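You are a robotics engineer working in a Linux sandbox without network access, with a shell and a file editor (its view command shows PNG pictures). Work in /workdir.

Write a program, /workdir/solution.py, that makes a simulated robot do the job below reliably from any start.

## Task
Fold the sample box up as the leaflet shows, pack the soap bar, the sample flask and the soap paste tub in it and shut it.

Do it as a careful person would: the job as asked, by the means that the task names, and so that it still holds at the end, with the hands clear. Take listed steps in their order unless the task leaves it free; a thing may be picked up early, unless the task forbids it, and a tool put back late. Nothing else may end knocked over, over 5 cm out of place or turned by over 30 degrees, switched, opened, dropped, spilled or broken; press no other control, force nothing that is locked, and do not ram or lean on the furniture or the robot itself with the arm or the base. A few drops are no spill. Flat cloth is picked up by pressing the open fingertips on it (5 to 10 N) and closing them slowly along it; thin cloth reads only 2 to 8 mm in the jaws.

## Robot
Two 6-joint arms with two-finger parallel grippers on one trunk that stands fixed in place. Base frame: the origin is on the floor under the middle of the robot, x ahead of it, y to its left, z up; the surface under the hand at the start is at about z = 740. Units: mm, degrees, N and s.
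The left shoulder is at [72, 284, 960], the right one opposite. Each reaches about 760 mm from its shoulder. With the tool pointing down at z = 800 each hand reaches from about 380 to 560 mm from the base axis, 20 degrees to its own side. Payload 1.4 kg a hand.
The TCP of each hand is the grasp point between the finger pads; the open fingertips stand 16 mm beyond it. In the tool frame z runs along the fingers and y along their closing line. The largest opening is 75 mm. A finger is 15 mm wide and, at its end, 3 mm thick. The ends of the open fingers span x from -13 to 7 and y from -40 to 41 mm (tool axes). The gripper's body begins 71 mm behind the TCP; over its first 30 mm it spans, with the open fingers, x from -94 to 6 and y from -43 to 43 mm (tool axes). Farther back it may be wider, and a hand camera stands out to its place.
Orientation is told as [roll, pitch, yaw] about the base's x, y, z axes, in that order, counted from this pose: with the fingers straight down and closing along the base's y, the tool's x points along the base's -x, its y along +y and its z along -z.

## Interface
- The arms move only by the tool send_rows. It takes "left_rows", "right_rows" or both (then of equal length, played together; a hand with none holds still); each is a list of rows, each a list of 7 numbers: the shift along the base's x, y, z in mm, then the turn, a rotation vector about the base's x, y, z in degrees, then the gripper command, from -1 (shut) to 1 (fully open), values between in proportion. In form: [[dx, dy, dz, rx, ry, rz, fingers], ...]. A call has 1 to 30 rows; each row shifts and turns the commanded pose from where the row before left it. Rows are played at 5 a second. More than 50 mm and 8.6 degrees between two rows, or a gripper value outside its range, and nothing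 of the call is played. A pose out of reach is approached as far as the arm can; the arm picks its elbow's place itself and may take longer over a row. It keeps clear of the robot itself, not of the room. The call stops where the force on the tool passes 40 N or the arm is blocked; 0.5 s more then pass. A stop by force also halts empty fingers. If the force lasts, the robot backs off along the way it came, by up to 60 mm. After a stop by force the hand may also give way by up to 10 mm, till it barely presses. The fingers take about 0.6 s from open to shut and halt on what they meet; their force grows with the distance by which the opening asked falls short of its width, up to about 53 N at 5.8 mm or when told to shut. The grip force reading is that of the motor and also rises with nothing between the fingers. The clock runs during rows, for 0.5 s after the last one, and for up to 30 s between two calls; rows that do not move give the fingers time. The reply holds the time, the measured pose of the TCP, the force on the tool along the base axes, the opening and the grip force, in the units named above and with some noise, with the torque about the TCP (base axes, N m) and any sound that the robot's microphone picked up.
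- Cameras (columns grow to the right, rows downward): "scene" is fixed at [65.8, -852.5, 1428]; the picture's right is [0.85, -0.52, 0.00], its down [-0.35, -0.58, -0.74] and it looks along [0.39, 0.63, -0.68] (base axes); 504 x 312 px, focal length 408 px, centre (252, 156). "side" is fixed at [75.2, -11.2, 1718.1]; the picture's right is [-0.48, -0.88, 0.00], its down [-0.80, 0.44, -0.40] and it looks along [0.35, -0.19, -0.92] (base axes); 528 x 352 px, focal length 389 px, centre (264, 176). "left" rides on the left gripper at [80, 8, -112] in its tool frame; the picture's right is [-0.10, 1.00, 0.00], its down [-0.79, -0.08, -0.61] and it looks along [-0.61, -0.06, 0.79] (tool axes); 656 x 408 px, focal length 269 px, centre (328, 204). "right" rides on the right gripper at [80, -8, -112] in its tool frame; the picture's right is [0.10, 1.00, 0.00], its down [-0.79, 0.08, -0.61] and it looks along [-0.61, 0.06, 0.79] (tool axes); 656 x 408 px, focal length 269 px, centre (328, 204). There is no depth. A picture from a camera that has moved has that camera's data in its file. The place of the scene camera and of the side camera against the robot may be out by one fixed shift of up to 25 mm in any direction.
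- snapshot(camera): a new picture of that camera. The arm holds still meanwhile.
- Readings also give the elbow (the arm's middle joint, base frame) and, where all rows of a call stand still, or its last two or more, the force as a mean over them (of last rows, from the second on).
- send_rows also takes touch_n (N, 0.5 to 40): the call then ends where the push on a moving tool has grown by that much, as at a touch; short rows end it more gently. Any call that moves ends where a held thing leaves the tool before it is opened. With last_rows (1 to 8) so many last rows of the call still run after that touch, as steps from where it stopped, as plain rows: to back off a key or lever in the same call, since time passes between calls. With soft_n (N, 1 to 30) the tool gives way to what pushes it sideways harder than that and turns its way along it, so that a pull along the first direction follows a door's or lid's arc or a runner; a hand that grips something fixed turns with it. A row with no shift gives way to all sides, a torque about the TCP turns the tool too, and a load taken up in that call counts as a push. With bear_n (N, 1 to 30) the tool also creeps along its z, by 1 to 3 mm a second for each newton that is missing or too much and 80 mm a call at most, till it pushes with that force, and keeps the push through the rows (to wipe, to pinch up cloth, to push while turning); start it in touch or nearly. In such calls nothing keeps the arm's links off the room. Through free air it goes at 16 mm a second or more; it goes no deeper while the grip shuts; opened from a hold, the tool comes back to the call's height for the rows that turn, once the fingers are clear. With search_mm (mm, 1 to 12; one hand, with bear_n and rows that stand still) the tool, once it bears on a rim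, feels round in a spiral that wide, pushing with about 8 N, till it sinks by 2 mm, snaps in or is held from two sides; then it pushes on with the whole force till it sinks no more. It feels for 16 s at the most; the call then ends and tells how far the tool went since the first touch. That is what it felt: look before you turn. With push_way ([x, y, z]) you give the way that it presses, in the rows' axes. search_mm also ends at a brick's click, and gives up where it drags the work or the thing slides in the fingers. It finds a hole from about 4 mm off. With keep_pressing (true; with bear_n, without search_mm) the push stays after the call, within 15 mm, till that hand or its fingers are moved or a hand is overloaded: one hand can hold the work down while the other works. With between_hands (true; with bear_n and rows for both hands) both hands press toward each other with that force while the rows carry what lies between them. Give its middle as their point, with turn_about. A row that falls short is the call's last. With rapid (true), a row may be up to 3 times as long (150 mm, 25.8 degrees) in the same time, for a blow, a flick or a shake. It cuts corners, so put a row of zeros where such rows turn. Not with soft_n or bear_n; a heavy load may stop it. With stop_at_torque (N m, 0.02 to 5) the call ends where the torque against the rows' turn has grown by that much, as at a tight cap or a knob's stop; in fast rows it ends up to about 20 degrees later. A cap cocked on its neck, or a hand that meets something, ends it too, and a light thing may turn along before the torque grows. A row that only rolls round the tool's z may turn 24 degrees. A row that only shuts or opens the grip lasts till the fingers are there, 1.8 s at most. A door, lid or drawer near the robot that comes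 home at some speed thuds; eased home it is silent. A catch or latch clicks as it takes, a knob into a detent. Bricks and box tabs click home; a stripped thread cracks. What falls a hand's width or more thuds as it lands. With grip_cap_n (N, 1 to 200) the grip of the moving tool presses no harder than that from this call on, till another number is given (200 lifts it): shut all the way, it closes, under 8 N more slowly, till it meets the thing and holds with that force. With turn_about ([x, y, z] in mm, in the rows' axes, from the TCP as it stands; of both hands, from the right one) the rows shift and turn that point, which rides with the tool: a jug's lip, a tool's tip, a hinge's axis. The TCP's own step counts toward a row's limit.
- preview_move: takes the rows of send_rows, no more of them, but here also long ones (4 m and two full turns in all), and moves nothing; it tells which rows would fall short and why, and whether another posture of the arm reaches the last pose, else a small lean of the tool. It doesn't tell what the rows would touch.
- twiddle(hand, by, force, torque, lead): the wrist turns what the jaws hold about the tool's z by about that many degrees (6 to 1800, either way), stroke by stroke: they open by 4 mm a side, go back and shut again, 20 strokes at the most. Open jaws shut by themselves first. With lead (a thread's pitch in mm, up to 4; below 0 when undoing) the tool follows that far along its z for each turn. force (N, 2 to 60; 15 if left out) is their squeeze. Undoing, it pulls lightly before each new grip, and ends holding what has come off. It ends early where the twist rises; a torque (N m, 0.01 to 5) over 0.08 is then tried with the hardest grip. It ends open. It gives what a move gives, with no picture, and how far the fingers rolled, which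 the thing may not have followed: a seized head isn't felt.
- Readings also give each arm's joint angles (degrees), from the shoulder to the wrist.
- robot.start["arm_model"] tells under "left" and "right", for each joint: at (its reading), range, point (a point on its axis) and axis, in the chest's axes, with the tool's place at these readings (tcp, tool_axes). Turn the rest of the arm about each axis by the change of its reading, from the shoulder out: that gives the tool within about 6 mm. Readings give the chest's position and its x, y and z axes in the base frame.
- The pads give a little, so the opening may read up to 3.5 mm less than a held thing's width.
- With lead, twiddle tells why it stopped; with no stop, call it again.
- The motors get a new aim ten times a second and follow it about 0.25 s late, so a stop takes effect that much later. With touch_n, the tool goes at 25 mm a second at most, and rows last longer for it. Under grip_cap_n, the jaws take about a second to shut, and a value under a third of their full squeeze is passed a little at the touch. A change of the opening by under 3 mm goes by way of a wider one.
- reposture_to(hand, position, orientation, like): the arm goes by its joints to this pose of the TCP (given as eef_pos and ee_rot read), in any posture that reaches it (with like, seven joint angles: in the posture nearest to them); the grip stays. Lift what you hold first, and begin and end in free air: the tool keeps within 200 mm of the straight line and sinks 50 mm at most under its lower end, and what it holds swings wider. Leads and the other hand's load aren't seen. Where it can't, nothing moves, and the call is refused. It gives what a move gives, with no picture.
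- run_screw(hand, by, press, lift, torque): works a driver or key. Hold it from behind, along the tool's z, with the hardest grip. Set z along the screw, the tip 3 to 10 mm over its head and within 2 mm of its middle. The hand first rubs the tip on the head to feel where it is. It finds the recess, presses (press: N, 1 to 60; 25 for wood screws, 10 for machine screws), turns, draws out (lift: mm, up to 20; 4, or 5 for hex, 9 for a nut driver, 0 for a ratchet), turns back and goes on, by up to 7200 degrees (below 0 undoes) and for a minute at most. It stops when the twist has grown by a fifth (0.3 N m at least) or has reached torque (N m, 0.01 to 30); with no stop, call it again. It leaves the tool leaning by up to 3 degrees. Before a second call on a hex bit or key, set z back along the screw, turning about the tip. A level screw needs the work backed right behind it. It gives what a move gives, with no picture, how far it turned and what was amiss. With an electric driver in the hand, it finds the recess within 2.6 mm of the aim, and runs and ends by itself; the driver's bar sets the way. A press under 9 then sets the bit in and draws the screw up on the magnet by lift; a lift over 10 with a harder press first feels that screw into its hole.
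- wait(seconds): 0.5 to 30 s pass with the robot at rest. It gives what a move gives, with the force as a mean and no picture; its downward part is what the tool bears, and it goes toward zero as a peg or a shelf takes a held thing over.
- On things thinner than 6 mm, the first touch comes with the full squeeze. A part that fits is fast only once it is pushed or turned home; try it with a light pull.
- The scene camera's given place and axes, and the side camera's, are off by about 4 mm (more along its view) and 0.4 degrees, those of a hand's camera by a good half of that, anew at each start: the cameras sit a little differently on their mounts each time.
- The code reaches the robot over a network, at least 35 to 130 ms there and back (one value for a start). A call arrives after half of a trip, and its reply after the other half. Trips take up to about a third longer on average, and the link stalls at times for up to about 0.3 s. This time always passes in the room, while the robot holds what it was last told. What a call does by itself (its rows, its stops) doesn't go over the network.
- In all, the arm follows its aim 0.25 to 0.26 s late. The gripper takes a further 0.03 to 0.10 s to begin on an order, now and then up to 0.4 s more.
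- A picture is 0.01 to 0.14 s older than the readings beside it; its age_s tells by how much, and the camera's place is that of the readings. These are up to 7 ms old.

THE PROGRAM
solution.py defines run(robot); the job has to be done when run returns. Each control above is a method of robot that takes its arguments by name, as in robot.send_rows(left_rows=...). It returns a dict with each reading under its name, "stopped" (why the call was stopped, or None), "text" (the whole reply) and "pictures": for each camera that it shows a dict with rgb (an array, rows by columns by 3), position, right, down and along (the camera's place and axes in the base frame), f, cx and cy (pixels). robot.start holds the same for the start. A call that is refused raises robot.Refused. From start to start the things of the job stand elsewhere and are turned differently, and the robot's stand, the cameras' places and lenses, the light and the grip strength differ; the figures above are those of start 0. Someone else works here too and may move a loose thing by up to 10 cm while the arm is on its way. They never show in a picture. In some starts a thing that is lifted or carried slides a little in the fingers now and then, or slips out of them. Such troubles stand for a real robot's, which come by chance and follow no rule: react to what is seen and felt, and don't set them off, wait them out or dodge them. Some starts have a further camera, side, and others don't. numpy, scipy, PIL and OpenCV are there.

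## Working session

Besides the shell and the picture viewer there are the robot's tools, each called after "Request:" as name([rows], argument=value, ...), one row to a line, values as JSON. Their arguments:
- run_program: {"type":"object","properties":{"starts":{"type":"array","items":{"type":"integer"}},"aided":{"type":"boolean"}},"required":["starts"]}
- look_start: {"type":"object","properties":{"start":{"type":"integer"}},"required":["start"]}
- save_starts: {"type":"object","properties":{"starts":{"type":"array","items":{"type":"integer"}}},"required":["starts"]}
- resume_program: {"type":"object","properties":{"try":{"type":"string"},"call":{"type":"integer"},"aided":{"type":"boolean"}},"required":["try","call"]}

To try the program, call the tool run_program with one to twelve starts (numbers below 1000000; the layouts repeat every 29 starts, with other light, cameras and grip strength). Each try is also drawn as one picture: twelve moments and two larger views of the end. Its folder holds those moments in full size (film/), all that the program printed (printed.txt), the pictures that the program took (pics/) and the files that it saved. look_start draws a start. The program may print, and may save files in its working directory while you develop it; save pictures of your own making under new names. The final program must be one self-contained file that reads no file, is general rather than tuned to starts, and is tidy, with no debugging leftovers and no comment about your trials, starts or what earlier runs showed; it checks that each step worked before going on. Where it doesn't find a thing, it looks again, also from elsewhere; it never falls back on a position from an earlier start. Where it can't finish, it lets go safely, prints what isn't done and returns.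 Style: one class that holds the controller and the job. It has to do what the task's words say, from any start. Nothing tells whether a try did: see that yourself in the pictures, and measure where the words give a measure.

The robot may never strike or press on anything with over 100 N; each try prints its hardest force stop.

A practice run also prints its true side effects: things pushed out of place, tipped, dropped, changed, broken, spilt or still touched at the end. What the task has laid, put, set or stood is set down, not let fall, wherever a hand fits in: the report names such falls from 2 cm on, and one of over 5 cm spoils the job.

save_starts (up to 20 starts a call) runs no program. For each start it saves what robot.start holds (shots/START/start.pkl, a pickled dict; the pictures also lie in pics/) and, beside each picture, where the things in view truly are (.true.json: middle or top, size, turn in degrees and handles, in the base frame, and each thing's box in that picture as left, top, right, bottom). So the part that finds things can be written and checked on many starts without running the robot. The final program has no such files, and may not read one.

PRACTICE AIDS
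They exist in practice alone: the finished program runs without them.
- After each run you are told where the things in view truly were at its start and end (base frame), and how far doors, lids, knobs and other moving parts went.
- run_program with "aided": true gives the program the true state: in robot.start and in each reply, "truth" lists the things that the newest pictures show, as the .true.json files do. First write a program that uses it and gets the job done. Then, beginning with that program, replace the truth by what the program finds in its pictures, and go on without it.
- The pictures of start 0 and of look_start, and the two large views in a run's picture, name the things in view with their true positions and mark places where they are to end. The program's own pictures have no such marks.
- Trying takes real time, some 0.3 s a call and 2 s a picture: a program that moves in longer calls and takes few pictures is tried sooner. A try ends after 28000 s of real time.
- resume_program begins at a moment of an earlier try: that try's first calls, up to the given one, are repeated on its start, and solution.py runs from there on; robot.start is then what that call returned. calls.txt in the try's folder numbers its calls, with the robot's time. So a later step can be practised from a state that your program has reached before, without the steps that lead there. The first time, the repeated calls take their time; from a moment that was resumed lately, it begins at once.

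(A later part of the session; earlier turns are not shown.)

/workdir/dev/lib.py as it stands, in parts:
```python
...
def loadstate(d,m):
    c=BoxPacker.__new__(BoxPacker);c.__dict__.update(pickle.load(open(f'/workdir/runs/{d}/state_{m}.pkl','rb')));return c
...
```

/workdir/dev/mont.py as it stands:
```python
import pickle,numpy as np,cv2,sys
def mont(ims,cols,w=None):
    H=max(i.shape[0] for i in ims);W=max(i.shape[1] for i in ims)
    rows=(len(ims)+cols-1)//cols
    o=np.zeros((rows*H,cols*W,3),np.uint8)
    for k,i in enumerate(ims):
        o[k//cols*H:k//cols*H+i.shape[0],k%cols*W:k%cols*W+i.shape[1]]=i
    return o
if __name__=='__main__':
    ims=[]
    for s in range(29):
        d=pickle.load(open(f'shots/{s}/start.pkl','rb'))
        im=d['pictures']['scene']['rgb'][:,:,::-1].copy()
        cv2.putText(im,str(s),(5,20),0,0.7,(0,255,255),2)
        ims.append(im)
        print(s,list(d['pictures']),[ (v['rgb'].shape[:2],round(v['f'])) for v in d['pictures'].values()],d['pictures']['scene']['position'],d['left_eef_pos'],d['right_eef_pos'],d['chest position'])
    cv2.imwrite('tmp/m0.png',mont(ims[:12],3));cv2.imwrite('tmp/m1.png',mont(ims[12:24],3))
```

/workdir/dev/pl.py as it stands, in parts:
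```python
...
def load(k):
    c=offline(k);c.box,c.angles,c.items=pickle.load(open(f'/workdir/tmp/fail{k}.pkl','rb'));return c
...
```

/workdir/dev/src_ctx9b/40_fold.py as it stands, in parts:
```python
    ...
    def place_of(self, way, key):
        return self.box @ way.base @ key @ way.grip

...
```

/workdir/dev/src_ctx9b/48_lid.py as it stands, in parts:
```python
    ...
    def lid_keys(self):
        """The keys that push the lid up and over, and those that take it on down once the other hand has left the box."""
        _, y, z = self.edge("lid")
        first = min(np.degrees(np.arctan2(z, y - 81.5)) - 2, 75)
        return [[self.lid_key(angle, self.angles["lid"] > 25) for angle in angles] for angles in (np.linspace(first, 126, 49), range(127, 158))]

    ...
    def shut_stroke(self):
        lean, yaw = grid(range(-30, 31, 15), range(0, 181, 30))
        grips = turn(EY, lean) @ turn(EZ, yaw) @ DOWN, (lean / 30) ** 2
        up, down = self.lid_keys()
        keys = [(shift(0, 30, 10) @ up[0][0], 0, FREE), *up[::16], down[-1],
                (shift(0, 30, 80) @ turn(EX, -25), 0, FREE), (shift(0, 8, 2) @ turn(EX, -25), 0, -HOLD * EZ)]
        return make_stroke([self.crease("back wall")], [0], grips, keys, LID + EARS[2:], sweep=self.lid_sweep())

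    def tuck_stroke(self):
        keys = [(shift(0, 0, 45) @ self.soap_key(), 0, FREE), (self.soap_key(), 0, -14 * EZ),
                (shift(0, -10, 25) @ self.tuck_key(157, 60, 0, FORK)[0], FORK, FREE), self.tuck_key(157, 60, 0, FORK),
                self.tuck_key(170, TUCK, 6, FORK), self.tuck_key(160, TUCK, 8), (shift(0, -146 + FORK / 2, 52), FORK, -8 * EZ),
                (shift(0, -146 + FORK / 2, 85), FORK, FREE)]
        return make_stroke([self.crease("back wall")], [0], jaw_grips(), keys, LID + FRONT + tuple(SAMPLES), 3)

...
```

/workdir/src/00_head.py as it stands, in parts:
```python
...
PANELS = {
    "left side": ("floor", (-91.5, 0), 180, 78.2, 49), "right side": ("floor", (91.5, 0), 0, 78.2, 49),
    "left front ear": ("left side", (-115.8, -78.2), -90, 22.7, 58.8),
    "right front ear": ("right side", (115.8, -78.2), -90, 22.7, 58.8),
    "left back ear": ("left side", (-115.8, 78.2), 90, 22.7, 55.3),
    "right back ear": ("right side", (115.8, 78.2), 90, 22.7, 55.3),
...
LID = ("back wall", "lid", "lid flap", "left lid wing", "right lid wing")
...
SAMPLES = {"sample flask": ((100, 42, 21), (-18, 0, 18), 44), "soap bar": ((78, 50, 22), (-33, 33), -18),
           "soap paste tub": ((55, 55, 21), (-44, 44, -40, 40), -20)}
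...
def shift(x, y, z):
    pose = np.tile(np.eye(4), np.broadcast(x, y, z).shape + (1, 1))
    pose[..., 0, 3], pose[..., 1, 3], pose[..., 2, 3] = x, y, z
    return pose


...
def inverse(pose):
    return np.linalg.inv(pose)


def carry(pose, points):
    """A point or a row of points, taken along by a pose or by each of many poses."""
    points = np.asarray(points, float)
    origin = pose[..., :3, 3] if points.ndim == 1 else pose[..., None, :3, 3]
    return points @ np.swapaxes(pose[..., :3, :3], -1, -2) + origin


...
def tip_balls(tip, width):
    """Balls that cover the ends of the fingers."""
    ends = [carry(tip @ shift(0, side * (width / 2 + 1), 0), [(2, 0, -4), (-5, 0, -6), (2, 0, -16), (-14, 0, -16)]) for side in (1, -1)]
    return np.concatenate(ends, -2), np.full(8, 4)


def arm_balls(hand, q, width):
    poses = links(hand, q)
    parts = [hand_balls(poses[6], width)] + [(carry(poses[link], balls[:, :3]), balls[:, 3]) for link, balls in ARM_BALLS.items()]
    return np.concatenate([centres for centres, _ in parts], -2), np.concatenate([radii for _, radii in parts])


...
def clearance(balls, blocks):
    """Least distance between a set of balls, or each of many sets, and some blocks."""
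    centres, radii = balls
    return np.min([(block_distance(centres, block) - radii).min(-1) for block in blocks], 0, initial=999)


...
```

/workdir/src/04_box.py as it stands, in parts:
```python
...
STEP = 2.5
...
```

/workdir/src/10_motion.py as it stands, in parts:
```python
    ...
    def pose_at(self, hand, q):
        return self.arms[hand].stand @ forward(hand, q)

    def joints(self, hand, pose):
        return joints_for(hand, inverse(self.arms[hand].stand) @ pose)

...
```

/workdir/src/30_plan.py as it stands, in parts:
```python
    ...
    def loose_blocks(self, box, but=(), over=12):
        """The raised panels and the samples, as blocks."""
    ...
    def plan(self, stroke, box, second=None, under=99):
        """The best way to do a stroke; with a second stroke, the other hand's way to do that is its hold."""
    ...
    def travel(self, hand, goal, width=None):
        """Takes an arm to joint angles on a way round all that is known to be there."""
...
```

```bash
cd /workdir && cat src/48_lid.py; W=170 dev/st 094_start32 22 | grep -v 'sure' | tail -75
```

```text
    def lid_sweep(self):
        return np.concatenate([self.card_points(LID[1:], {"back wall": angle}) for angle in np.linspace(self.angles["back wall"], 90, 9)[1:]])

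    def open_stroke(self):
        """Jaws on a wing that take the lid up and half way back; the wing pivots between the pads as far as the hand lags."""
        angles, crease = np.array([0, 0, 16, 32, 48, 67, 48, 32, 32]), self.crease("back wall")
        poses = crease @ turn(EX, angles - self.angles["back wall"]) @ inverse(crease) @ shift(0, 0, np.r_[30, np.zeros(7), 40])
        grips, costs = (np.concatenate(part) for part in zip(*(self.pinch_grips(name, (-15, 15)) for name in WINGS)))
        lags = np.array([[0], [0.3], [0.6]])
        pivots = shift(0, 0, -10) @ turn(EY, (-lags * np.sign(grips[:, 0, 1]))[..., None] * angles) @ shift(0, 0, 10)
        grips, costs = np.concatenate(grips[:, None] @ pivots), np.concatenate(costs / 2 + lags)
        blocks = self.loose_blocks(self.box, (*WINGS, *SAMPLES), -9)
        clear = ((clearance(hand_balls(self.box @ grips, 30), blocks) > 5) & (grips[..., 2, 2] < -0.72)).all(1)
        return make_stroke([np.eye(4)], [0], (grips[clear], costs[clear]), [(pose, 30, FREE) for pose in poses], LID, sweep=self.lid_sweep())

    def raise_lid(self, way):
        self.approach(way, way.keys[0], 30)
        self.go(way, np.eye(4), speed=40)
        self.grip(way.hand, 0, grip_cap_n=16)
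        self.check_card(way.hand)
        self.go(way, *way.keys[2:6], push=1.8 * EZ)
        self.note(self.robot.wait(seconds=10))
        self.go(way, *way.keys[6:8])
        self.grip(way.hand, 30, grip_cap_n=200)
        self.go(way, way.keys[8])
        self.angles["back wall"] = 22

    @staticmethod
    def lid_key(angle, sprung):
        """A key with the shut fingers behind the lid, which stands at an angle to the table.

        A lid that has sprung open is met near its crease, so that the back wall comes up with it.
        """
        wall = min(angle, np.interp(angle, (100, 157), (50, 90)) if sprung else 90)
        inset = np.interp(angle, (90, 140, 157), (135, 100, 75) if sprung else (40, 60, 75))
        lid = turn(EX, wall) @ shift(0, 49, 0) @ turn(EX, angle - wall)
        tip = carry(lid, (0, 153, -3.5)) - carry(turn(EX, max(70, angle)), inset * EY)
        push = carry(turn(EX, np.interp(angle, (20, 60, 100, 160), (70, 70, 100, 170))), np.interp(angle, (60, 135), (1.5, 2.2)) * EZ)
        return shift(*tip[:2], max(tip[2], 4)) @ turn(EX, -35), 0, push

    def lid_keys(self):
        """The keys that push the lid up and over, and those that take it on down once the other hand has left the box."""
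        _, y, z = self.edge("lid")
        first = min(np.degrees(np.arctan2(z, y - 81.5)) - 2, 75)
        return [[self.lid_key(angle, self.angles["lid"] > 25) for angle in angles] for angles in (np.linspace(first, 126, 49), range(127, 158))]

    @staticmethod
    def tuck_key(lid, flap, force=0, width=WIDE_FORK):
        """A key with one fingertip on the flap and the other on the lid."""
        edge = shift(0, 0, 49) @ turn(EX, lid) @ shift(0, 152.9, 0)
        front = carry(edge @ turn(EX, flap), (0, 27, -CARD / 2))
        tilt = lid - 180 + np.degrees(np.arcsin((carry(inverse(edge), front)[2] + CARD / 2) / width))
        return shift(*front) @ turn(EX, tilt) @ shift(0, width / 2, 0), width, (0, force, -1.5)

    def soap_key(self):
        return shift(22 * np.sign(self.lying("soap bar")[0, 3]), -106, 23.5) @ turn(EX, 33)

    def shut_stroke(self):
        lean, yaw = grid(range(-30, 31, 15), range(0, 181, 30))
        grips = turn(EY, lean) @ turn(EZ, yaw) @ DOWN, (lean / 30) ** 2
        up, down = self.lid_keys()
        keys = [(shift(0, 30, 10) @ up[0][0], 0, FREE), *up[::16], down[-1],
                (shift(0, 30, 80) @ turn(EX, -25), 0, FREE), (shift(0, 8, 2) @ turn(EX, -25), 0, -HOLD * EZ)]
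        return make_stroke([self.crease("back wall")], [0], grips, keys, LID + EARS[2:], sweep=self.lid_sweep())

    def tuck_stroke(self):
        keys = [(shift(0, 0, 45) @ self.soap_key(), 0, FREE), (self.soap_key(), 0, -14 * EZ),
                (shift(0, -10, 25) @ self.tuck_key(157, 60, 0, FORK)[0], FORK, FREE), self.tuck_key(157, 60, 0, FORK),
                self.tuck_key(170, TUCK, 6, FORK), self.tuck_key(160, TUCK, 8), (shift(0, -146 + FORK / 2, 52), FORK, -8 * EZ),
                (shift(0, -146 + FORK / 2, 85), FORK, FREE)]
        return make_stroke([self.crease("back wall")], [0], jaw_grips(), keys, LID + FRONT + tuple(SAMPLES), 3)

    def lower_lid(self, way, fork):
        """Pushes the lid over while the other hand holds the box down, and lets that hand take it over."""
        up, down = self.lid_keys()
        self.approach(fork, shift(0, 0, 45) @ self.soap_key(), 0)
        self.press(fork, self.soap_key(), 14)
        self.come_to(way, shift(0, 30, 10) @ up[0][0], 0)
        self.go(way, up[0][0])
        self.follow(way, up)
        self.go(fork)
        self.go(fork, shift(0, -30, 45) @ self.soap_key())
        self.angles.update({"back wall": 90, "lid": 36})
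        self.travel(fork.hand, REST)
        self.follow(way, down)
        self.settle(way.hand, 2.5)
        first = self.tuck_key(157, self.angles["lid flap"], 0, FORK)[0]
        self.angles["lid"] = 67
        self.come_to(fork, shift(0, -10, 25) @ first, FORK)
        self.go(fork, shift(0, 0, 12) @ first)
        self.settle(fork.hand, 2)
        self.go(fork, first, push=-1.5 * EZ, speed=20)
        self.go(way, shift(0, 15, 15) @ down[-1][0])

    def back_up_box(self, way):
        """Stands the shut fingers on the mat behind the back wall; gives how far the box can still go back."""
        stand = turn(EX, -25)
        stand = shift(0, 2.5 - tip_corner(stand @ way.grip, -EY)[1], -CARD / 2 - tip_corner(stand @ way.grip, -EZ)[2]) @ stand
        self.go(way, shift(0, 15, 80) @ stand, shift(0, 6, 20) @ stand)
        self.press(way, stand, HOLD)
        return np.clip(tip_corner(self.reached(way) @ way.grip, -EY)[1] - CARD / 2, 0, 6)

    def tuck_flap(self, fork, force):
        """Bends the flap in with the flat of a finger and leads it past the front wall; comes back where it doesn't go in."""
        bend = [self.tuck_key(*part) for part in np.linspace((157, self.angles["lid flap"], 0), (160, TUCK, force), 24)]
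        lower = [self.tuck_key(lid, TUCK, force) for lid in np.linspace(160, 170, 20)]
        self.follow(fork, bend)
        level = shift(0, 0, (bend[-1][0] - self.reached(fork))[2, 3])
        self.follow(fork, [(level @ key, *rest) for key, *rest in lower])
        tucked = (self.reached(fork) - lower[-1][0])[2, 3] < 5.5
        if not tucked:
            self.follow(fork, (bend + lower)[::-1])
        return tucked

    def shut_lid(self, way):
        fork, widths = way.hold, np.linspace(FORK, WIDE_FORK, 8)
        self.lower_lid(way, fork)
        fork.base = fork.base @ shift(0, self.back_up_box(way), 0)
        self.follow(fork, [self.tuck_key(157, self.angles["lid flap"], 0, width) for width in widths])
        if any(self.tuck_flap(fork, force) for force in (7.5, 9, 10)):
            self.follow(fork, [self.tuck_key(170, TUCK, width / 10, width) for width in widths[::-1]])
            self.go(fork, shift(0, -158 + FORK / 2, 57), push=-2 * EZ, speed=15)
            for force in range(2, 14):
                self.go(fork, shift(0, -152 + FORK / 2, 52), push=-force * EZ, speed=15)
                if carry(self.reached(fork), FORK / 2 * EY)[2] < 49.5:
                    break
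            self.note(self.robot.wait(seconds=20))
            self.angles.update({"back wall": 88, "lid": 92, "lid flap": 88})
        self.go(fork)
        self.go(fork, shift(0, 0, 33) @ self.reached(fork), speed=30)
        self.go(way)
        self.go(way, shift(0, 25, 70) @ self.reached(way))

837  L[-85 118 309] e[-8.4 0.3 5.8] F[-1 0 -2] w75.0 g0
838  R[56 10 93] e[-3. 3.1 0.4] F[-3 -8 0] w74.8 g0
840  R[47 -540 306] e[-1. -0.1 0.9] F[2 1 2] w74.8 g0
 vis obs 7s [-1.1 -1.6 0.4]
 way left cost 3.41 base [0. 81.5 1.4] z [0.3 0. -1.] x [-1. 0. -0.3]
 way right cost 2.24 base [0. 81.5 1.4] z [0.2 0. -1.] x [1. -0. 0.2]
841  R[22 -25 71] e[-6.8 -2.4 -2.4] F[0 1 2] w0.0 g43
 vis chk [1.2 -2. 0.1]
843  R[22 -25 32] e[-6.4 0.8 -1.] F[0 0 2] w0.0 g42
844  R[22 -25 32] e[-1.6 1.2 0.7] F[-1 0 2] w0.0 g42
845  R[22 -25 26] e[-2.5 -0.1 0.2] F[-2 -1 7] w0.0 g42
846  R[22 -25 26] e[-3.7 -0.2 -0.8] F[-2 -1 9] w0.0 g42
847  R[22 -25 26] e[-2.6 -1.2 -1.7] F[-1 0 9] w0.0 g42
848  R[22 -25 26] e[-3.3 -1.5 -2.9] F[-1 -2 13] w0.0 g42
849  R[22 -25 26] e[-3.9 -2. -3.6] F[-1 -1 12] w0.0 g42
850  R[22 -25 26] e[-4.6 -2. -4.1] F[-1 -2 14] w0.0 g42
851  L[0 281 59] e[-3.9 -2.2 2.2] F[0 0 1] w0.1 g41 flap=54 lid=-5 tub(317 185 753 y82 t0)
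852  L[0 251 49] e[-4.6 -5.1 2.7] F[2 4 -1] w0.1 g42 lid=-4
854  L[0 26 132] e[-7.1 -8.4 1.2] F[3 3 -1] w0.1 g42 ask(375 239 753 y-12 t0) bar(389 174 754 y170 t0) bw=19 lid=-3
855  R[22 -25 26] e[-0.2 0.4 -0.] F[-2 -1 5] w0.0 g42 bar(389 175 754 y170 t0)
856  R[22 -55 71] e[-1.5 2.5 0.2] F[2 4 -1] w0.0 g42
857  R[35 -536 306] e[-2.2 -0.2 1.7] F[0 0 -2] w0.0 g42
859  L[0 11 84] e[-6.9 -2.6 -1.6] F[0 0 2] w0.1 g42
860  L[0 11 84] e[-8.3 -3. -3.5] F[-2 -2 1] w0.1 g42
861  L[0 11 84] e[-4.2 -0.1 -2.4] F[-4 -2 1] w0.1 g42
862  L[0 11 84] e[-0.2 0.4 -2.2] F[-1 -1 0] w0.1 g42
863  R[0 -69 124] e[-5.6 -1.1 -2.3] F[-2 -5 -1] w45.7 g0
864  R[0 -59 111] e[-3. -0.1 -0.9] F[-2 -8 0] w45.7 g0
865  R[0 -59 111] e[-2.3 1.4 0.5] F[-1 -6 -1] w45.7 g0
866  R[0 -59 111] e[-1.2 2.1 0.9] F[0 0 2] w45.7 g0
867  R[0 -59 111] e[1.1 1. -0.1] F[0 1 2] w45.7 g0
868  R[0 -59 99] e[-0.7 -3.7 -2.9] F[0 1 2] w45.7 g0
869  L[0 26 99] e[-0.6 -1.7 3.1] F[0 -1 -1] w0.1 g41
870  L[0 93 23] e[-6.6 -4.7 2.2] F[1 1 1] w0.1 g42
871  L[0 87 9] e[-5.2 -2.4 2.4] F[0 1 2] w0.1 g42
872  L[0 87 9] e[-9.3 -4.5 -3.3] F[-4 0 1] w0.1 g41
873  L[0 87 9] e[-2. -0.8 -0.1] F[-2 -1 0] w0.1 g42
874  L[0 87 3] e[1.3 0.6 3.2] F[0 -1 6] w0.1 g42
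875  L[0 87 3] e[0.8 0.1 1.3] F[1 -1 11] w0.1 g41 bar(390 175 754 y170 t0)
876  L[0 87 3] e[0.6 -0.2 0.3] F[0 -1 14] w0.1 g42
877  L[0 87 3] e[0.5 -0. -0.1] F[1 0 18] w0.1 g41
878  L[0 87 3] e[0.4 -0.1 -0.5] F[0 0 20] w0.1 g42
879  L[0 87 3] e[0.2 0.2 -0.7] F[0 -1 21] w0.1 g42
!! leeway right -9 [65.8 80. 6.1 95.3 100. -103.9]
880  R[-1 -45 92] e[-7.1 -19.4 -53.8] F[0 -1 0] w74.5 g0
!! leeway right -9 [65.8 80. 6.1 95.3 100. -103.9]
881  R[0 -25 78] e[-6.3 52.9 12.8] F[-2 -7 0] w74.5 g0 bar(389 175 754 y170 t0)
882  R[0 -28 46] e[-8.2 51.3 18.5] F[1 8 0] w74.5 g0
!! leeway right -9 [65.8 80. 6.1 95.3 100. -103.9]
884  R[-1 -45 92] e[-12.5 -11.7 -48.5] F[-1 -3 0] w74.5 g0 bar(390 175 754 y170 t0)
!! leeway right -9 [65.8 80. 6.1 95.3 100. -103.9]
885  R[0 -25 78] e[-10.7 59.2 17.4] F[-2 -9 -2] w74.5 g0
886  R[0 -28 41] e[-11. 62.8 26.4] F[1 8 0] w74.5 g0
!! leeway right -9 [65.8 80. 6.1 95.3 100. -103.9]
888  R[-1 -45 92] e[-8.2 6.7 -44.7] F[-2 -3 3] w74.5 g1 box(366 197 741 y-10 t0) iw=93
!! leeway right -9 [65.8 80. 6.1 95.3 100. -103.9]
889  R[0 -25 78] e[-11.7 65.6 21.9] F[-2 -9 -1] w74.5 g0
890  R[0 -28 37] e[-13.3 70.7 31.1] F[2 8 -2] w74.5 g0
!! leeway right -9 [65.8 80. 6.1 95.3 100. -103.9]
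892  R[-1 -45 92] e[-11.9 2. -55.6] F[-1 1 0] w74.5 g0 box(366 198 741 y-10 t0) wt=86
!! leeway right -1 [65.8 72.5 21.4 87.5 100. -103.9]
893  R[-1 -45 92] e[-12.5 -7.4 -23.5] F[1 7 0] w74.5 g0 tub(317 185 753 y81 t0)
!! leeway right -15 [66.8 82.6 -1.2 103.5 99.7 -104.2]
894  R[-15 -61 100] e[5. 15.4 -71.6] F[-1 -6 6] w74.4 g0 bar(394 179 754 y169 t0) tub(320 188 753 y83 t0)
895  L[0 87 3] e[2. -1.5 1.4] F[-1 0 6] w0.1 g42 bar(394 179 754 y168 t0)
896  L[2 111 74] e[-4.2 -1.3 2.] F[1 -1 -2] w0.1 g42 bar(394 180 754 y168 t0)
!! leeway right -15 [63.8 78.8 2.6 102.5 99.3 -100.]
897  R[35 -536 306] e[-0.9 2.4 2.8] F[2 2 1] w74.5 g0 Rw=93 bar(396 176 754 y171 t0)
898  L[-105 121 309] e[-7.2 -1.4 5.8] F[-2 1 -3] w0.1 g42
900  L[-29 133 154] e[-4.5 -3.6 -2.5] F[0 -1 1] w75.2 g0
902  L[-81 111 309] e[-8.1 -2.2 5.2] F[0 -1 -2] w75.2 g0
903  L[7 159 138] e[-4.9 -1.3 0.5] F[0 1 2] w75.2 g0
905  L[-81 111 309] e[-4.8 -1.9 5.4] F[1 1 -1] w75.2 g0
 vis obs 13s [-3.9 0.8 0.3] Lw=102(99) bar[-12. 1. -2.]
MARK 22 call 905
```

```bash
cd /workdir && ls runs/094_start32 runs/094_start32/film | head -40 | tr '\n' ' '; cat dev/mv.py; sed -n '849,858p' runs/094_start32/calls.txt | cut -c1-300; grep -n "^85[0-4] " runs/094_start32/log.txt | cut -c1-250; W=170 dev/st 094_start32 23 | grep -v 'sure' | head -30
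```

```text
runs/094_start32: calls.txt film film.png log.txt moves.pk pics printed.txt solution.py state_1.pkl state_10.pkl state_11.pkl state_12.pkl state_13.pkl state_14.pkl state_15.pkl state_16.pkl state_17.pkl state_18.pkl state_19.pkl state_2.pkl state_20.pkl state_21.pkl state_22.pkl state_23.pkl state_24.pkl state_25.pkl state_26.pkl state_27.pkl state_28.pkl state_29.pkl state_3.pkl state_30.pkl state_31.pkl state_4.pkl state_5.pkl state_6.pkl state_7.pkl state_8.pkl state_9.pkl exec(open('/workdir/dev/lib.py').read())
d=glob.glob(f'runs/{sys.argv[1]}*')[0];fh=open(d+'/moves.pk','rb')
for l in open(d+'/log.txt'):
    for _ in range(l.count(' aim[')):
        x=pickle.load(fh)
        if int(sys.argv[2])<=int(l.split()[0])<=int(sys.argv[3]): print(l.split()[0],x[0],'q',x[3],'sent-q',x[4]-x[3],'body %.0f %.0f'%tuple(clearance(arm_balls(x[0],q,58),BODY) for q in x[3:5]))
849 2054.0 s send_rows
850 2054.7 s send_rows
851 2059.6 s send_rows
852 2060.8 s send_rows
853 2067.4 s send_rows
854 2071.9 s send_rows
855 2073.2 s send_rows
856 2074.8 s send_rows
857 2080.5 s send_rows
858 2087.1 s send_rows
1070:850 2054.7 R aim[ 22 -25  26] e[-4.6 -2.  -4.1] F[-1 -2 14] w0.0 g42 
1071:851 2059.6 L aim[  0 281  59] e[-3.9 -2.2  2.2] F[0 0 1] w0.1 g41 flap=54 lid=-5 tub(317 185 753 y82 t0)
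1072:852 2060.8 L aim[  0 251  49] e[-4.6 -5.1  2.7] F[ 2  4 -1] w0.1 g42 lid=-4
1073:854 2071.9 L aim[  0  26 132] e[-7.1 -8.4  1.2] F[ 3  3 -1] w0.1 g42 ask(375 239 753 y-12 t0) bar(389 174 754 y170 t0) bw=19 lid=-3
== STEP 23 shut the lid
 way left cost 4.14 base [0. 81.5 1.4] z [0.3 0. -1.] x [-1. 0. -0.3]
 way right cost 2.96 base [0. 81.5 1.4] z [0.2 0. -1.] x [1. -0. 0.2]
907  R[22 -25 71] e[-7.2 2. -2.9] F[0 1 2] w0.1 g45
 vis chk [-0.8 -0.3 -0.1]
909  R[22 -25 32] e[-5.7 1.6 0.4] F[0 0 0] w0.1 g45
910  R[22 -25 32] e[4. -1. 0.9] F[1 0 1] w0.1 g45
911  R[22 -25 32] e[-1.1 0. 0.3] F[0 0 2] w0.1 g44
912  R[22 -25 26] e[-2.6 -2.4 0.2] F[0 -2 7] w0.1 g44
913  R[22 -25 26] e[-3.8 -2.2 -0.8] F[1 0 9] w0.1 g44
914  R[22 -25 26] e[-4.1 -2.5 -1.8] F[-1 -1 13] w0.1 g44 bar(397 176 754 y171 t0)
915  R[22 -25 26] e[-5.2 -2.5 -2.7] F[0 -1 12] w0.1 g44
916  R[22 -25 26] e[-5.7 -3.4 -3.7] F[-1 -3 14] w0.1 g44 bar(397 177 754 y171 t0)
917  R[22 -25 26] e[-6.5 -3.1 -4.5] F[-2 -5 16] w0.1 g45
918  L[0 293 25] e[-9.2 -1.1 1.1] F[0 0 1] w0.3 g43 flap=46 lid=-5
919  L[0 263 15] e[-6.8 -3.4 1.4] F[3 4 -2] w0.3 g42 flap=47 lid=-4
921  L[0 26 132] e[-6.3 -8.5 4.2] F[3 3 0] w0.3 g43 ask(375 240 753 y-12 t0) bar(398 178 754 y171 t0) bw=10 lid=-3
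922  R[22 -25 26] e[-2.2 0.4 -0.4] F[-1 -2 5] w0.1 g45
923  R[22 -55 71] e[-1.9 3.1 0.6] F[1 5 -1] w0.1 g44
924  R[38 -538 306] e[-1.6 0.5 2.3] F[1 1 -1] w0.1 g45
926  L[0 11 84] e[-6.7 -3.8 -1.9] F[0 0 1] w0.3 g43
927  L[0 11 84] e[-7.1 -3.8 -2.2] F[-2 -2 1] w0.3 g43
928  L[0 11 84] e[-4.5 -1.1 -3.1] F[-3 -2 1] w0.3 g42
929  L[0 11 84] e[2.1 2.2 4.7] F[0 0 -2] w0.3 g42
930  R[0 -70 125] e[-7.6 1.8 -1.5] F[-1 -7 0] w46.3 g0
931  R[0 -60 112] e[-5.2 1.1 -0.8] F[-1 -6 -1] w46.3 g0
932  R[0 -60 112] e[-4.1 1.3 -0.7] F[-1 -2 -2] w46.3 g0
933  R[0 -60 112] e[0.1 0.5 0.1] F[0 3 -1] w46.3 g0
934  R[0 -60 100] e[-1.4 -1.5 -6.9] F[-1 0 2] w46.3 g0
935  L[0 26 99] e[0.8 -0.9 6.6] F[1 -1 -2] w0.3 g43
```

```bash
cd /workdir && ls runs/094_start32/v84* runs/094_start32/v90*; cat > tmp/t.py <<'EOF'
exec(open('/workdir/dev/lib.py').read())
c=loadstate('094_start32','21')
v=pickle.load(open('/workdir/runs/094_start32/v842_right.pkl','rb'))
c.box=v['box'];c.arms=v['arms'];c.angles=v['angles'];c.reading=v['reading']
print({k:round(x) for k,x in c.angles.items()})
print({k:t['now'] for k,t in v['T'].items() if 'now' in t})
w=c.plan(c.shut_stroke(),c.box,c.tuck_stroke());print(w.cost,w.hand,(w.base@w.grip)[:3,:3].T)
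up,down=c.lid_keys()
goal=c.joints(w.hand,c.place_of(w,shift(0,30,10)@up[0][0]))
def swing(h,stops,width):
    print(np.array(stops))
    for a,b in zip([c.arms[h].aim,*stops],stops):
        for q in np.linspace(a,b,8):
            tip=c.pose_at(h,q);B=arm_balls(h,q,0);B=(carry(c.arms[h].stand,B[0]),B[1])
            print((inverse(c.box)@tip)[:3,3],[round(clearance(B,[b])) for b in c.loose_blocks(c.box,[n for n in (*PANELS,*SAMPLES) if n not in LID])],round(clearance(tip_balls(tip,0),c.loose_blocks(c.box))))
c.swing=swing;c.travel(w.hand,goal,0)
EOF
python3 tmp/t.py
```

```text
runs/094_start32/v842_right.pkl
runs/094_start32/v901_left.pkl
runs/094_start32/v904_left.pkl
runs/094_start32/v908_right.pkl
{'left side': 90, 'right side': 90, 'left front ear': 90, 'right front ear': 90, 'left back ear': 88, 'right back ear': 87, 'front wall': 90, 'wall top': 90, 'inner wall': 90, 'back wall': 27, 'lid': 0, 'lid flap': 61, 'left lid wing': 102, 'right lid wing': 96}
{'left side': 89.4, 'left back ear': 89.4, 'left front ear': 89.6, 'back wall': 27.8, 'front wall': 89.4, 'wall top': 86.9, 'left lid wing': 99.2, 'inner wall': 92.3, 'lid': -0.8, 'right side': 89.0, 'right back ear': 88.0, 'lid flap': 59.3, 'right lid wing': 93.5, 'right front ear': 89.6}
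2.9757993642458853 left [[-1.   0.  -0.3]
 [ 0.   1.   0. ]
 [ 0.3  0.  -1. ]]
[[-18.3  12.1  72.1  83.   79.8 -14.4]
 [-31.   54.2  50.2  83.   54.2 -40.2]
 [-37.7  60.2  59.8  77.3  56.  -48.1]]
[-101.8  120.9  309.2] [312, 274, 241, 238, 292] 217
[-90.2 127.4 311.2] [313, 273, 239, 236, 284] 214
[-78.5 134.4 312.4] [315, 271, 236, 234, 276] 212
[-66.9 142.  312.7] [315, 267, 233, 233, 268] 209
[-55.5 150.2 312.1] [315, 263, 228, 230, 259] 206
[-44.2 158.9 310.6] [315, 259, 223, 226, 250] 201
[-33.2 168.  308.3] [314, 253, 217, 223, 240] 195
[-22.6 177.7 305.1] [312, 247, 210, 219, 231] 188
[-22.6 177.7 305.1] [312, 247, 210, 219, 231] 188
[ -6.6 188.7 286.9] [297, 225, 188, 202, 205] 166
[  8.  200.1 266.8] [280, 202, 165, 186, 179] 143
[ 21.  211.8 244.9] [263, 177, 139, 170, 152] 118
[ 32.2 223.5 221.3] [246, 151, 113, 156, 125] 92
[ 41.5 234.9 196.2] [230, 124, 85, 144, 99] 64
[ 48.9 245.9 169.7] [215, 96, 57, 126, 74] 35
[ 54.3 256.2 142.2] [202, 69, 32, 105, 55] 6
[ 54.3 256.2 142.2] [202, 69, 32, 105, 55] 6
[ 47.5 261.2 129.9] [197, 59, 23, 99, 51] -5
[ 40.4 265.7 117.7] [193, 49, 17, 95, 52] 0
[ 32.9 269.8 105.6] [189, 41, 15, 91, 55] 5
[ 25.1 273.4  93.6] [186, 34, 18, 90, 60] 8
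[ 17.  276.5  81.8] [183, 30, 22, 89, 65] 14
[  8.6 279.   70.2] [180, 28, 25, 87, 71] 23
[ -0.  281.1  58.8] [178, 28, 28, 81, 78] 31
```

```bash
cd /workdir && W=170 dev/st 094_start43 24 | grep -v 'sure' | sed -n '1,3p;14,50p'; W=170 dev/st 094_start54 28 | grep -v 'sure' | tail -42 | head -34
```

```text
== STEP 24 shut the lid
 way right cost 1.81 base [0. 81.5 1.4] z [-0.3 0. -1.] x [1. -0. -0.3]
 way left cost 0.00 base [0. 81.5 1.4] z [0. 0. -1.] x [1. -0. 0.]
939  R[0 257 35] e[3. 1.1 -0.] F[1 1 3] w0.1 g42 flap=61
941  R[0 26 132] e[0.1 -3.5 5.6] F[4 5 1] w0.1 g41 bw=91 flap=60 lid=35
942  L[22 -24 25] e[2. 3.3 -0.1] F[1 -2 4] w0.1 g38 bar(388 173 754 y6 t0) lid=36
943  L[22 -54 70] e[-1.7 1.8 1.7] F[0 0 -2] w0.1 g38
944  L[124 -191 316] e[0.9 0.3 2.5] F[1 2 -4] w0.1 g37 Lbe=90 Rbe=90
946  R[0 11 84] e[0.6 -1.4 1.5] F[0 0 4] w0.1 g41 ask(403 113 753 y5 t0) box(421 159 741 y-175 t0) lid=65
947  L[0 -69 123] e[0.7 0.9 -2.1] F[4 -1 -1] w45.7 g0 lid=66
948  L[0 -59 110] e[-0.5 1.7 0.6] F[0 -1 1] w45.7 g0 lid=67
949  L[0 -59 98] e[0.8 1.2 -1.7] F[-1 -2 3] w45.8 g0 bw=90
950  R[0 26 99] e[-1.4 1.6 -1.1] F[-5 -4 -1] w0.1 g41 flap=61 lid=68
951  R[0 93 23] e[2.2 0.7 0.7] F[0 0 2] w0.1 g41
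952  R[0 87 9] e[-0.4 1.5 1.6] F[4 3 1] w0.1 g41
953  R[0 87 3] e[0.7 3.4 -2.5] F[2 2 6] w0.1 g40
954  R[0 87 3] e[1.6 3.9 -4.1] F[1 1 9] w0.1 g41
955  R[0 87 3] e[2.6 4.1 -5.2] F[2 2 14] w0.1 g40
956  R[0 87 3] e[2.9 4. -5.9] F[-1 0 15] w0.1 g41
957  R[0 87 3] e[3.6 4.5 -6.9] F[1 1 17] w0.1 g41
958  R[0 87 3] e[4.1 4.6 -7.6] F[0 0 19] w0.1 g40
959  L[0 -39 92] e[0. -0.9 -0.7] F[5 -3 0] w74.2 g0 Rbe=89 ask(403 112 753 y5 t0) bw=87 lid=70
960  L[0 -21 77] e[-1.1 10.1 2.1] F[7 -9 2] w74.7 g3 Lbe=89 Rw=93 ask(403 109 753 y5 t0) bar(388 171 754 y5 t0) box(421 156 741 y-176 t0) bw=85 flap=115 lid=74 tub(461 18
961  L[0 -24 55] e[-1.5 20.1 5.8] F[-3 -2 1] w74.3 g2 Lw=94 ask(403 109 753 y4 t0) box(422 156 741 y-176 t0) bw=86 flap=124 lid=75
962  L[0 -39 60] e[-4.4 24.8 11.9] F[-1 1 1] w44.1 g2 Lbe=90 Rbe=90 Rw=92 ask(403 117 753 y4 t0) bar(389 179 754 y5 t0) box(422 164 741 y-176 t0) bw=90 flap=142 lid=65 tu
963  L[0 -48 58] e[-4.5 41.5 28.3] F[4 -1 11] w47.7 g11 Lbe=89 Rbe=89 bw=83 lid=63
964  L[0 -42 53] e[-4.7 36.2 34.1] F[4 -3 16] w47.8 g12 tub(462 188 753 y19 t0)
965  L[0 -42 53] e[-4.7 36.3 34.1] F[3 -3 16] w47.8 g11
966  L[0 -42 53] e[-4.8 36.4 34.1] F[3 -4 17] w47.8 g12
967  L[0 -42 53] e[-4.8 36.4 33.8] F[5 -4 18] w47.8 g13 bw=82
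968  L[0 -42 53] e[-5.4 36.7 34.1] F[6 -4 19] w48.0 g16 ask(404 117 753 y4 t0) bar(389 178 754 y5 t0) box(422 163 741 y-176 t0) bw=83 tub(462 187 753 y19 t0)
969  L[0 -42 53] e[-5.5 36.9 34.] F[3 -4 20] w48.0 g16 bar(390 178 754 y5 t0) box(423 163 741 y-176 t0)
970  L[0 -42 53] e[-5.6 37. 33.9] F[3 -4 21] w48.0 g16 ask(404 116 753 y4 t0)
971  L[0 -42 53] e[-5.7 37.1 33.8] F[4 -4 22] w48.0 g16
972  L[0 -42 53] e[-5.8 37.2 33.6] F[5 -4 23] w48.0 g16 tub(463 187 753 y19 t0)
973  L[0 -42 53] e[-5.8 37.3 33.5] F[5 -5 23] w48.0 g17 tub(463 186 753 y19 t0)
974  L[0 -42 53] e[-5.8 37.3 33.3] F[3 -4 24] w48.1 g17 flap=141
975  L[0 -42 53] e[-6. 37.4 32.9] F[5 -6 25] w48.2 g18 ask(405 115 754 y4 t0) bar(390 177 754 y5 t0) box(423 162 742 y-176 t0) lid=64 tub(463 186 754 y19 t0)
977  L[0 -42 53] e[-9.1 41.1 31.7] F[1 -2 15] w48.6 g19 ask(408 110 753 y4 t0) bar(394 172 754 y5 t0) box(427 157 741 y-176 t0) tub(466 180 753 y19 t0)
981  R[1 91 0] e[0.7 0.7 -2.1] F[-3 -1 8] w0.1 g41 bar(393 172 754 y5 t0) bw=84
1153  R[0 90 3] e[1.9 3.4 -2.5] F[4 3 20] w0.1 g40
1154  R[0 90 3] e[2. 3.5 -2.9] F[2 3 21] w0.1 g39
1155  R[0 90 3] e[2.3 3.5 -3.3] F[3 3 24] w0.1 g40
1156  L[0 -39 93] e[2.4 -1. -1.3] F[3 -3 1] w73.9 g0 Rbe=89 bar(311 166 754 y-167 t0) bw=86 flap=61 lid=71
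1157  L[0 -22 78] e[-1.1 7.3 -0.2] F[5 -10 2] w74.6 g4 Lbe=89 Lw=99 ask(365 110 753 y15 t0) bar(311 165 754 y-168 t0) box(353 156 741 y-165 t0) bw=85 flap=113 lid=75 tub(
1158  L[0 -25 59] e[-3.2 19.3 4.6] F[-3 0 1] w74.2 g1 Rw=92 ask(365 110 753 y14 t0) bar(312 165 754 y-168 t0) flap=124
1159  L[0 -41 61] e[-3.9 21.3 8.7] F[-3 1 0] w46.5 g2 Lbe=90 Rbe=90 ask(362 120 753 y15 t0) bar(308 175 754 y-168 t0) box(349 166 741 y-165 t0) bw=91 flap=142 lid=66 tub(
1163  R[1 93 2] e[0.9 0.7 -1.8] F[-1 -1 7] w0.1 g40 Lbe=89 flap=138
1164  R[1 93 2] e[1.3 0.5 -1.6] F[-1 0 11] w0.1 g40
1165  R[1 93 2] e[1.8 0.6 -2.3] F[-1 -1 15] w0.1 g40
1166  R[1 93 2] e[1.9 0.9 -2.9] F[-3 -1 16] w0.1 g40
1167  R[1 93 2] e[1.6 1.8 -2.4] F[-1 -1 18] w0.1 g40
1167  L[-4 -14 79] e[-0.1 -0.1 0.1] F[1 0 1] w46.7 g1
1168  L[0 -43 54] e[-2.4 34.3 34.7] F[3 -6 18] w47.9 g17 ask(362 119 754 y14 t2) bar(308 175 757 y-168 t2) box(350 166 744 y-165 t2) bw=83 flap=142 lid=64 tub(381 202 756
1169  L[0 -43 54] e[-2.4 34.2 34.6] F[2 -4 17] w47.9 g18 ask(362 119 754 y14 t1) bar(308 174 756 y-168 t1) box(350 165 743 y-165 t1) tub(381 202 756 y169 t1)
1170  L[0 -43 54] e[-2.5 34.4 34.5] F[2 -6 18] w47.9 g18 tub(381 202 755 y169 t1)
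1171  L[0 -43 54] e[-2.5 34.4 34.3] F[2 -6 20] w47.9 g18 bar(308 174 755 y-168 t1) lid=63 tub(381 201 755 y169 t1)
1172  L[0 -43 54] e[-2.5 34.5 34.2] F[0 -4 20] w47.9 g18 ask(362 118 754 y14 t1) box(350 165 742 y-165 t1)
1173  L[0 -43 54] e[-2.5 34.4 34.1] F[0 -4 21] w47.9 g19 ask(362 118 754 y14 t0) bar(308 174 755 y-168 t0) box(350 165 742 y-165 t0) tub(381 201 754 y169 t0)
1174  L[0 -43 54] e[-2.5 34.5 34.] F[1 -4 21] w47.9 g18 bar(308 174 754 y-168 t0) box(350 164 742 y-165 t0)
1175  L[0 -43 54] e[-2.6 34.5 33.8] F[0 -5 22] w47.9 g18 ask(362 118 753 y14 t0) bar(308 173 754 y-168 t0)
1176  L[0 -43 54] e[-2.7 34.5 33.6] F[2 -5 22] w47.9 g18 bar(309 173 754 y-168 t0) box(350 164 741 y-165 t0)
1177  L[0 -43 54] e[-2.8 34.9 33.6] F[2 -6 25] w47.9 g18 ask(362 117 753 y14 t0) tub(381 200 753 y169 t0)
1178  L[0 -43 54] e[-3.1 35.1 33.3] F[3 -6 26] w48.0 g19 box(351 164 742 y-165 t0) tub(382 200 754 y169 t0)
1179  L[0 -43 54] e[-3.4 35.6 33.] F[1 -5 26] w48.0 g19 ask(363 117 754 y14 t1) bar(309 173 755 y-168 t1) box(351 163 742 y-165 t1) lid=64 tub(382 200 755 y169 t1)
1181  L[0 -43 54] e[-4.3 41.5 31.4] F[0 -2 16] w48.4 g21 ask(366 111 757 y14 t6) bar(313 167 764 y-168 t6) box(354 158 749 y-166 t6) bw=84 flap=141 lid=69 tub(386 194 764
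1185  R[2 92 2] e[0.4 0.5 -1.] F[-1 1 8] w0.1 g39 bw=85
1186  R[2 92 2] e[0.9 0.9 -1.7] F[-1 -1 10] w0.1 g40
1187  R[2 92 2] e[1.4 1.2 -2.1] F[-1 0 14] w0.1 g40
1188  R[2 92 2] e[1.4 1.7 -2.7] F[0 -2 15] w0.1 g40
1189  R[2 92 2] e[1.7 2.6 -3.3] F[1 0 18] w0.1 g40
1189  L[-4 -5 99] e[-0.1 0.3 0.1] F[0 0 0] w45.7 g2
1190  R[2 92 2] e[-0.3 0.4 0.1] F[1 0 1] w0.1 g40 box(354 159 741 y-165 t0) lid=58
1191  R[1 117 72] e[-0.3 0.3 -1.3] F[0 0 -3] w0.1 g40 flap=138
```

```bash
cd /workdir && cat > dev/tuck.py <<'EOF'
import sys,glob,re
for d in sorted(sum((glob.glob(f'/workdir/runs/{r}*') for r in sys.argv[1:]),[])):
    L=open(d+'/log.txt').read().split('\n');st={};inshut=False;n=0
    for i,l in enumerate(L):
        for k,v in re.findall(r' (bw|lid|flap|Lw|Rw)=(-?\d+)(?!\()',l): st[k]=v
        if l.startswith('== STEP'): inshut='shut' in l;n=0
        if inshut and ' way ' in l: way=l.split()[1][0]+l[l.find(' z ['):l.find(' x [')+7]
        m=re.search(r'([LR]) aim\[ *-?[01] +(-\d+) +(\d+)\] e(\[.*?\]) F(\[.*?\]) w(7[345])\S* g(\d+)',l)
        if inshut and m and int(m[3])<100:
            if n==0: print('\n',d[-11:],' '.join(way.split()),'W',st['Lw'],st['Rw'],end=' ')
            n+=1;e=[round(float(x)) for x in m[4].strip('[]').split()];F=m[5].strip('[]').split()
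            if n<5: print('|',m[2],m[3],'e',*e[1:],'F',*F[1:],'g',m[7],'b%s l%s f%s'%(st['bw'],st['lid'],st['flap']),end=' ')
EOF
python3 dev/tuck.py 08 09
```

```text
 085_start18 r z [ 0.5 0. -0.9] x [-0. W 91 86 | -50 98 e 3 0 F -2 0 g 0 b45 l48 f65 
 085_start18 r z [ 0.5 0. -0.9] x [-0. W 86 86 | -49 97 e 2 0 F -1 -1 g 0 b44 l49 f66 
 087_start33 r z [ 0. 0. -1.] x [-1. W 90 96 | -42 92 e 0 -3 F -3 1 g 0 b87 l72 f60 | -24 77 e 7 -1 F -10 3 g 4 b86 l77 f111 | -27 59 e 6 -2 F -4 0 g 3 b87 l85 f111 
 087_start37 r z [ 0.2 0. -1. ] x [-1. W 9 9 | -37 92 e -2 -2 F -4 1 g 0 b86 l72 f61 | -21 78 e 5 2 F -11 2 g 4 b86 l76 f112 | -24 57 e 2 -1 F -2 1 g 3 b87 l85 f110 
 091_start30 r z [ 0.3 0. -0.9] x [-0. W 92 95 | -37 93 e -1 -4 F -2 1 g 0 b86 l74 f61 | -21 79 e 7 2 F -9 2 g 4 b85 l76 f111 | -24 58 e 6 2 F -4 2 g 3 b87 l85 f111 
 091_start35 l z [ 0. 0. -1.] x [ 1. W 98 95 | -39 92 e -3 -1 F -3 1 g 0 b87 l71 f61 | -22 77 e 7 2 F -11 3 g 4 b85 l75 f114 | -25 55 e 5 1 F -3 0 g 3 b87 l84 f112 
 091_start36 r z [-0.2 0. -1. ] x [-1. W 91 9 | -42 93 e 0 0 F -3 0 g 0 b87 l71 f61 | -24 78 e 8 1 F -10 2 g 3 b85 l76 f113 | -28 58 e 7 0 F -3 -1 g 2 b87 l84 f112 
 091_start47 l z [-0.2 0. -1. ] x [ 1. W 94 93 | -42 93 e -1 -1 F -2 1 g 0 b89 l69 f61 | -24 78 e 7 1 F -8 4 g 3 b85 l75 f113 | -27 57 e 6 0 F -5 4 g 3 b87 l84 f112 
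 091_start68 l z [-0.3 0. -0.9] x [ 0. W 93 103 | -39 94 e 1 0 F -2 0 g 0 b85 l72 f61 | -22 79 e 6 1 F -8 4 g 4 b85 l76 f113 | -25 59 e 6 0 F -5 2 g 3 b87 l85 f111 
 094_start32 r z [ 0.2 0. -1. ] x [ 1. W 10 9 | -45 92 e -19 -54 F -1 0 g 0 b19 l-3 f54 | -25 78 e 53 13 F -7 0 g 0 b19 l-3 f54 | -28 46 e 51 18 F 8 0 g 0 b19 l-3 f54 | -45 92 e -12 -48 F -3 0 g 0 b19 l-3 f54 
 094_start32 r z [ 0.2 0. -1. ] x [ 1. W 10 93 | -24 78 e 50 10 F -5 1 g 0 b0 l-0 f47 | -27 48 e 51 18 F 9 0 g 0 b0 l-0 f47 | -24 78 e 62 17 F -8 0 g 0 b0 l-0 f47 | -27 41 e 64 27 F 8 -1 g 0 b0 l-0 f47 
 094_start40 r z [ 0.5 0. -0.9] x [-0. W 10 94 | -41 95 e 0 -1 F -4 0 g 0 b87 l70 f60 | -24 79 e 9 2 F -9 3 g 2 b85 l75 f113 | -28 59 e 6 -1 F -5 0 g 3 b87 l84 f110 
 094_start43 l z [ 0. 0. -1.] x [ 1. W 95 9 | -39 92 e -1 -1 F -3 0 g 0 b87 l70 f61 | -21 77 e 10 2 F -9 2 g 3 b85 l74 f115 | -24 55 e 20 6 F -2 1 g 2 b86 l75 f124 | -53 99 e 1 -1 F -2 0 g 0 b48 l43 f82 
 094_start43 l z [ 0. 0. -1.] x [ 1. W 12 9 | -29 85 e -4 0 F -3 2 g 0 b85 l72 f84 | -22 77 e 31 2 F -2 2 g 1 b83 l63 f129 | -25 56 e 38 11 F 1 2 g 1 b83 l63 f122 | -29 85 e 28 4 F 3 1 g 4 b91 l40 f115 
 094_start43 l z [ 0. 0. -1.] x [ 1. W 12 12 | -35 88 e 1 -1 F -1 1 g 0 b85 l72 f81 | -23 77 e 33 3 F -2 3 g 0 b82 l62 f128 | -25 55 e 39 11 F 1 4 g 1 b83 l64 f125 | -35 88 e 25 2 F 2 0 g 4 b91 l40 f117 
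 094_start44 l z [-0.3 0. -0.9] x [ 0. W 10 96 | -41 94 e 0 -1 F -1 0 g 0 b88 l70 f61 | -23 79 e 5 -2 F -7 4 g 3 b86 l78 f108 | -27 62 e 6 -4 F -4 2 g 3 b87 l86 f108 
 094_start48 l z [ 0. 0. -1.] x [ 1. W 97 92 | -39 93 e -2 0 F -3 1 g 0 b88 l70 f6 | -21 77 e 8 1 F -7 2 g 3 b86 l76 f112 | -24 56 e 9 2 F -4 3 g 2 b87 l85 f112 
 094_start49 l z [-0.2 0. -1. ] x [ 1. W 92 95 | -38 93 e -2 0 F -3 1 g 0 b85 l72 f61 | -21 78 e 3 2 F -10 3 g 4 b85 l76 f113 | -24 56 e 2 1 F -4 1 g 2 b87 l85 f110 
 094_start54 l z [ 0.2 0. -1. ] x [ 1. W 100 93 | -39 93 e -1 -1 F -3 1 g 0 b86 l71 f61 | -22 78 e 7 0 F -10 2 g 4 b85 l75 f113 | -25 59 e 19 5 F 0 1 g 1 b85 l75 f124 
 094_start55 l z [-0.5 0. -0.9] x [ 0. W 9 93 | -38 95 e 0 -2 F -2 1 g 0 b85 l73 f61 | -21 79 e 3 -2 F -9 4 g 4 b86 l77 f110 | -24 62 e 4 -3 F -4 2 g 3 b87 l85 f109 
```

```bash
cd /workdir && W=170 dev/st 094_start38 22 23 | grep -v ' w7[45]\.\|sure' | head -60; grep -n "tub(" runs/094_start38/log.txt | sed 's/.*\(^[0-9]*:[0-9]*\).*\(tub([^)]*)\).*/\1 \2/' | head -20
```

```text
== STEP 22 pack the soap paste tub
 sample soap paste tub 1.00 [-1.7 -0.9 0.5]
=to [-355. -120. 150.]
978  R[92 45 60] e[2.1 -3.4 -1.4] F[-1 0 2] w30.5 g0
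 vis chk [2.4 -1.5 0.]
980  R[92 45 30] e[0.6 -4. 2.7] F[-1 0 2] w30.5 g0
981  R[92 45 30] e[-0.9 -4.4 1.1] F[1 0 4] w2.5 g29 Rs=89 ask(431 -17 753 y26 t0) bar(448 53 754 y26 t0) box(428 23 741 y-154 t0) bw=26 iw=95
982  R[139 1 32] e[-4.2 -3.9 -0.2] F[-5 -2 -2] w2.5 g29 ask(378 -8 754 y17 t0) bar(405 60 754 y17 t0) box(381 33 742 y-163 t0)
983  R[139 1 32] e[-1. -1.1 0.4] F[-4 -2 -4] w2.5 g28 ask(377 -11 754 y16 t0) bar(405 56 754 y17 t0) box(380 30 742 y-163 t0)
984  R[139 1 32] e[-1.5 -1.8 -0.1] F[-1 -1 0] w30.4 g0 ask(376 -11 753 y16 t0) box(380 30 741 y-163 t0)
985  R[139 1 65] e[-0.5 -1.1 1.7] F[1 1 -1] w30.4 g0
986  L[5 -322 309] e[7.2 -5.9 3.8] F[0 0 0] w60.6 g0
987  R[188 333 309] e[1.2 -1.6 4.1] F[-1 -2 -2] w30.4 g0
 vis obs 5s [0.6 -0.9 -0.4]
 vis obs 7s [1.3 -2.4 -0.2] flap=63(60)
MARK 22 call 1005
== STEP 23 pack the soap paste tub
 sample soap paste tub 1.00 [-4.1 5.1 0.5]
 way right cost 9.48 base [-65. -188.9 0.] z [-0.8 -0.1 -0.6] x [0.6 -0.1 -0.8]
 chks soap paste tub 0.97 [-4.1 5.1 0.5] [-6.9 -0.9 0.5] [-3.3 0.2 0.5]
1017  R[-297 141 13] e[-0.4 -0.5 -3.7] F[6 -1 2] w0.0 g0 tub(737 -9 750 y61 t0)
1018  R[-297 141 13] e[-0.4 -0.4 -3.7] F[5 0 2] w0.0 g0
1019  R[-297 141 13] e[-0.5 -0.4 -3.8] F[6 1 2] w0.0 g0
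1020  R[-297 141 13] e[-0.5 -0.3 -3.8] F[6 0 2] w0.0 g0
1021  R[-297 141 13] e[-0.5 -0.2 -3.7] F[6 1 2] w10.9 g0
!! leeway right 2 [22.7 78.9 27.7 23.8 88.7 12.1]
1022  R[-297 141 68] e[-0.2 0.1 -2.4] F[2 0 -3] w10.9 g0
1024  R[192 332 309] e[0.3 -3.1 5.6] F[-2 -1 2] w10.9 g0
 vis obs 3s [1.3 -0.9 -0.4] tub[10. 0. 0.]
MARK 23 call 1031
1:1 tub(722 -128 750 y40 t0)
551:447 tub(723 -128 751 y41 t1)
553:449 tub(725 -128 752 y42 t3)
554:450 tub(715 -131 752 y42 t4)
555:451 tub(708 -20 764 y68 t3)
556:452 tub(713 -15 772 y68 t2)
557:453 tub(707 -18 762 y68 t3)
558:454 tub(713 -16 783 y68 t2)
559:455 tub(711 -17 769 y68 t2)
560:456 tub(709 -18 761 y68 t3)
561:457 tub(709 -18 752 y68 t3)
562:458 tub(712 -17 751 y68 t2)
563:459 tub(713 -17 750 y68 t0)
1253:1017 tub(737 -9 750 y61 t0)
```

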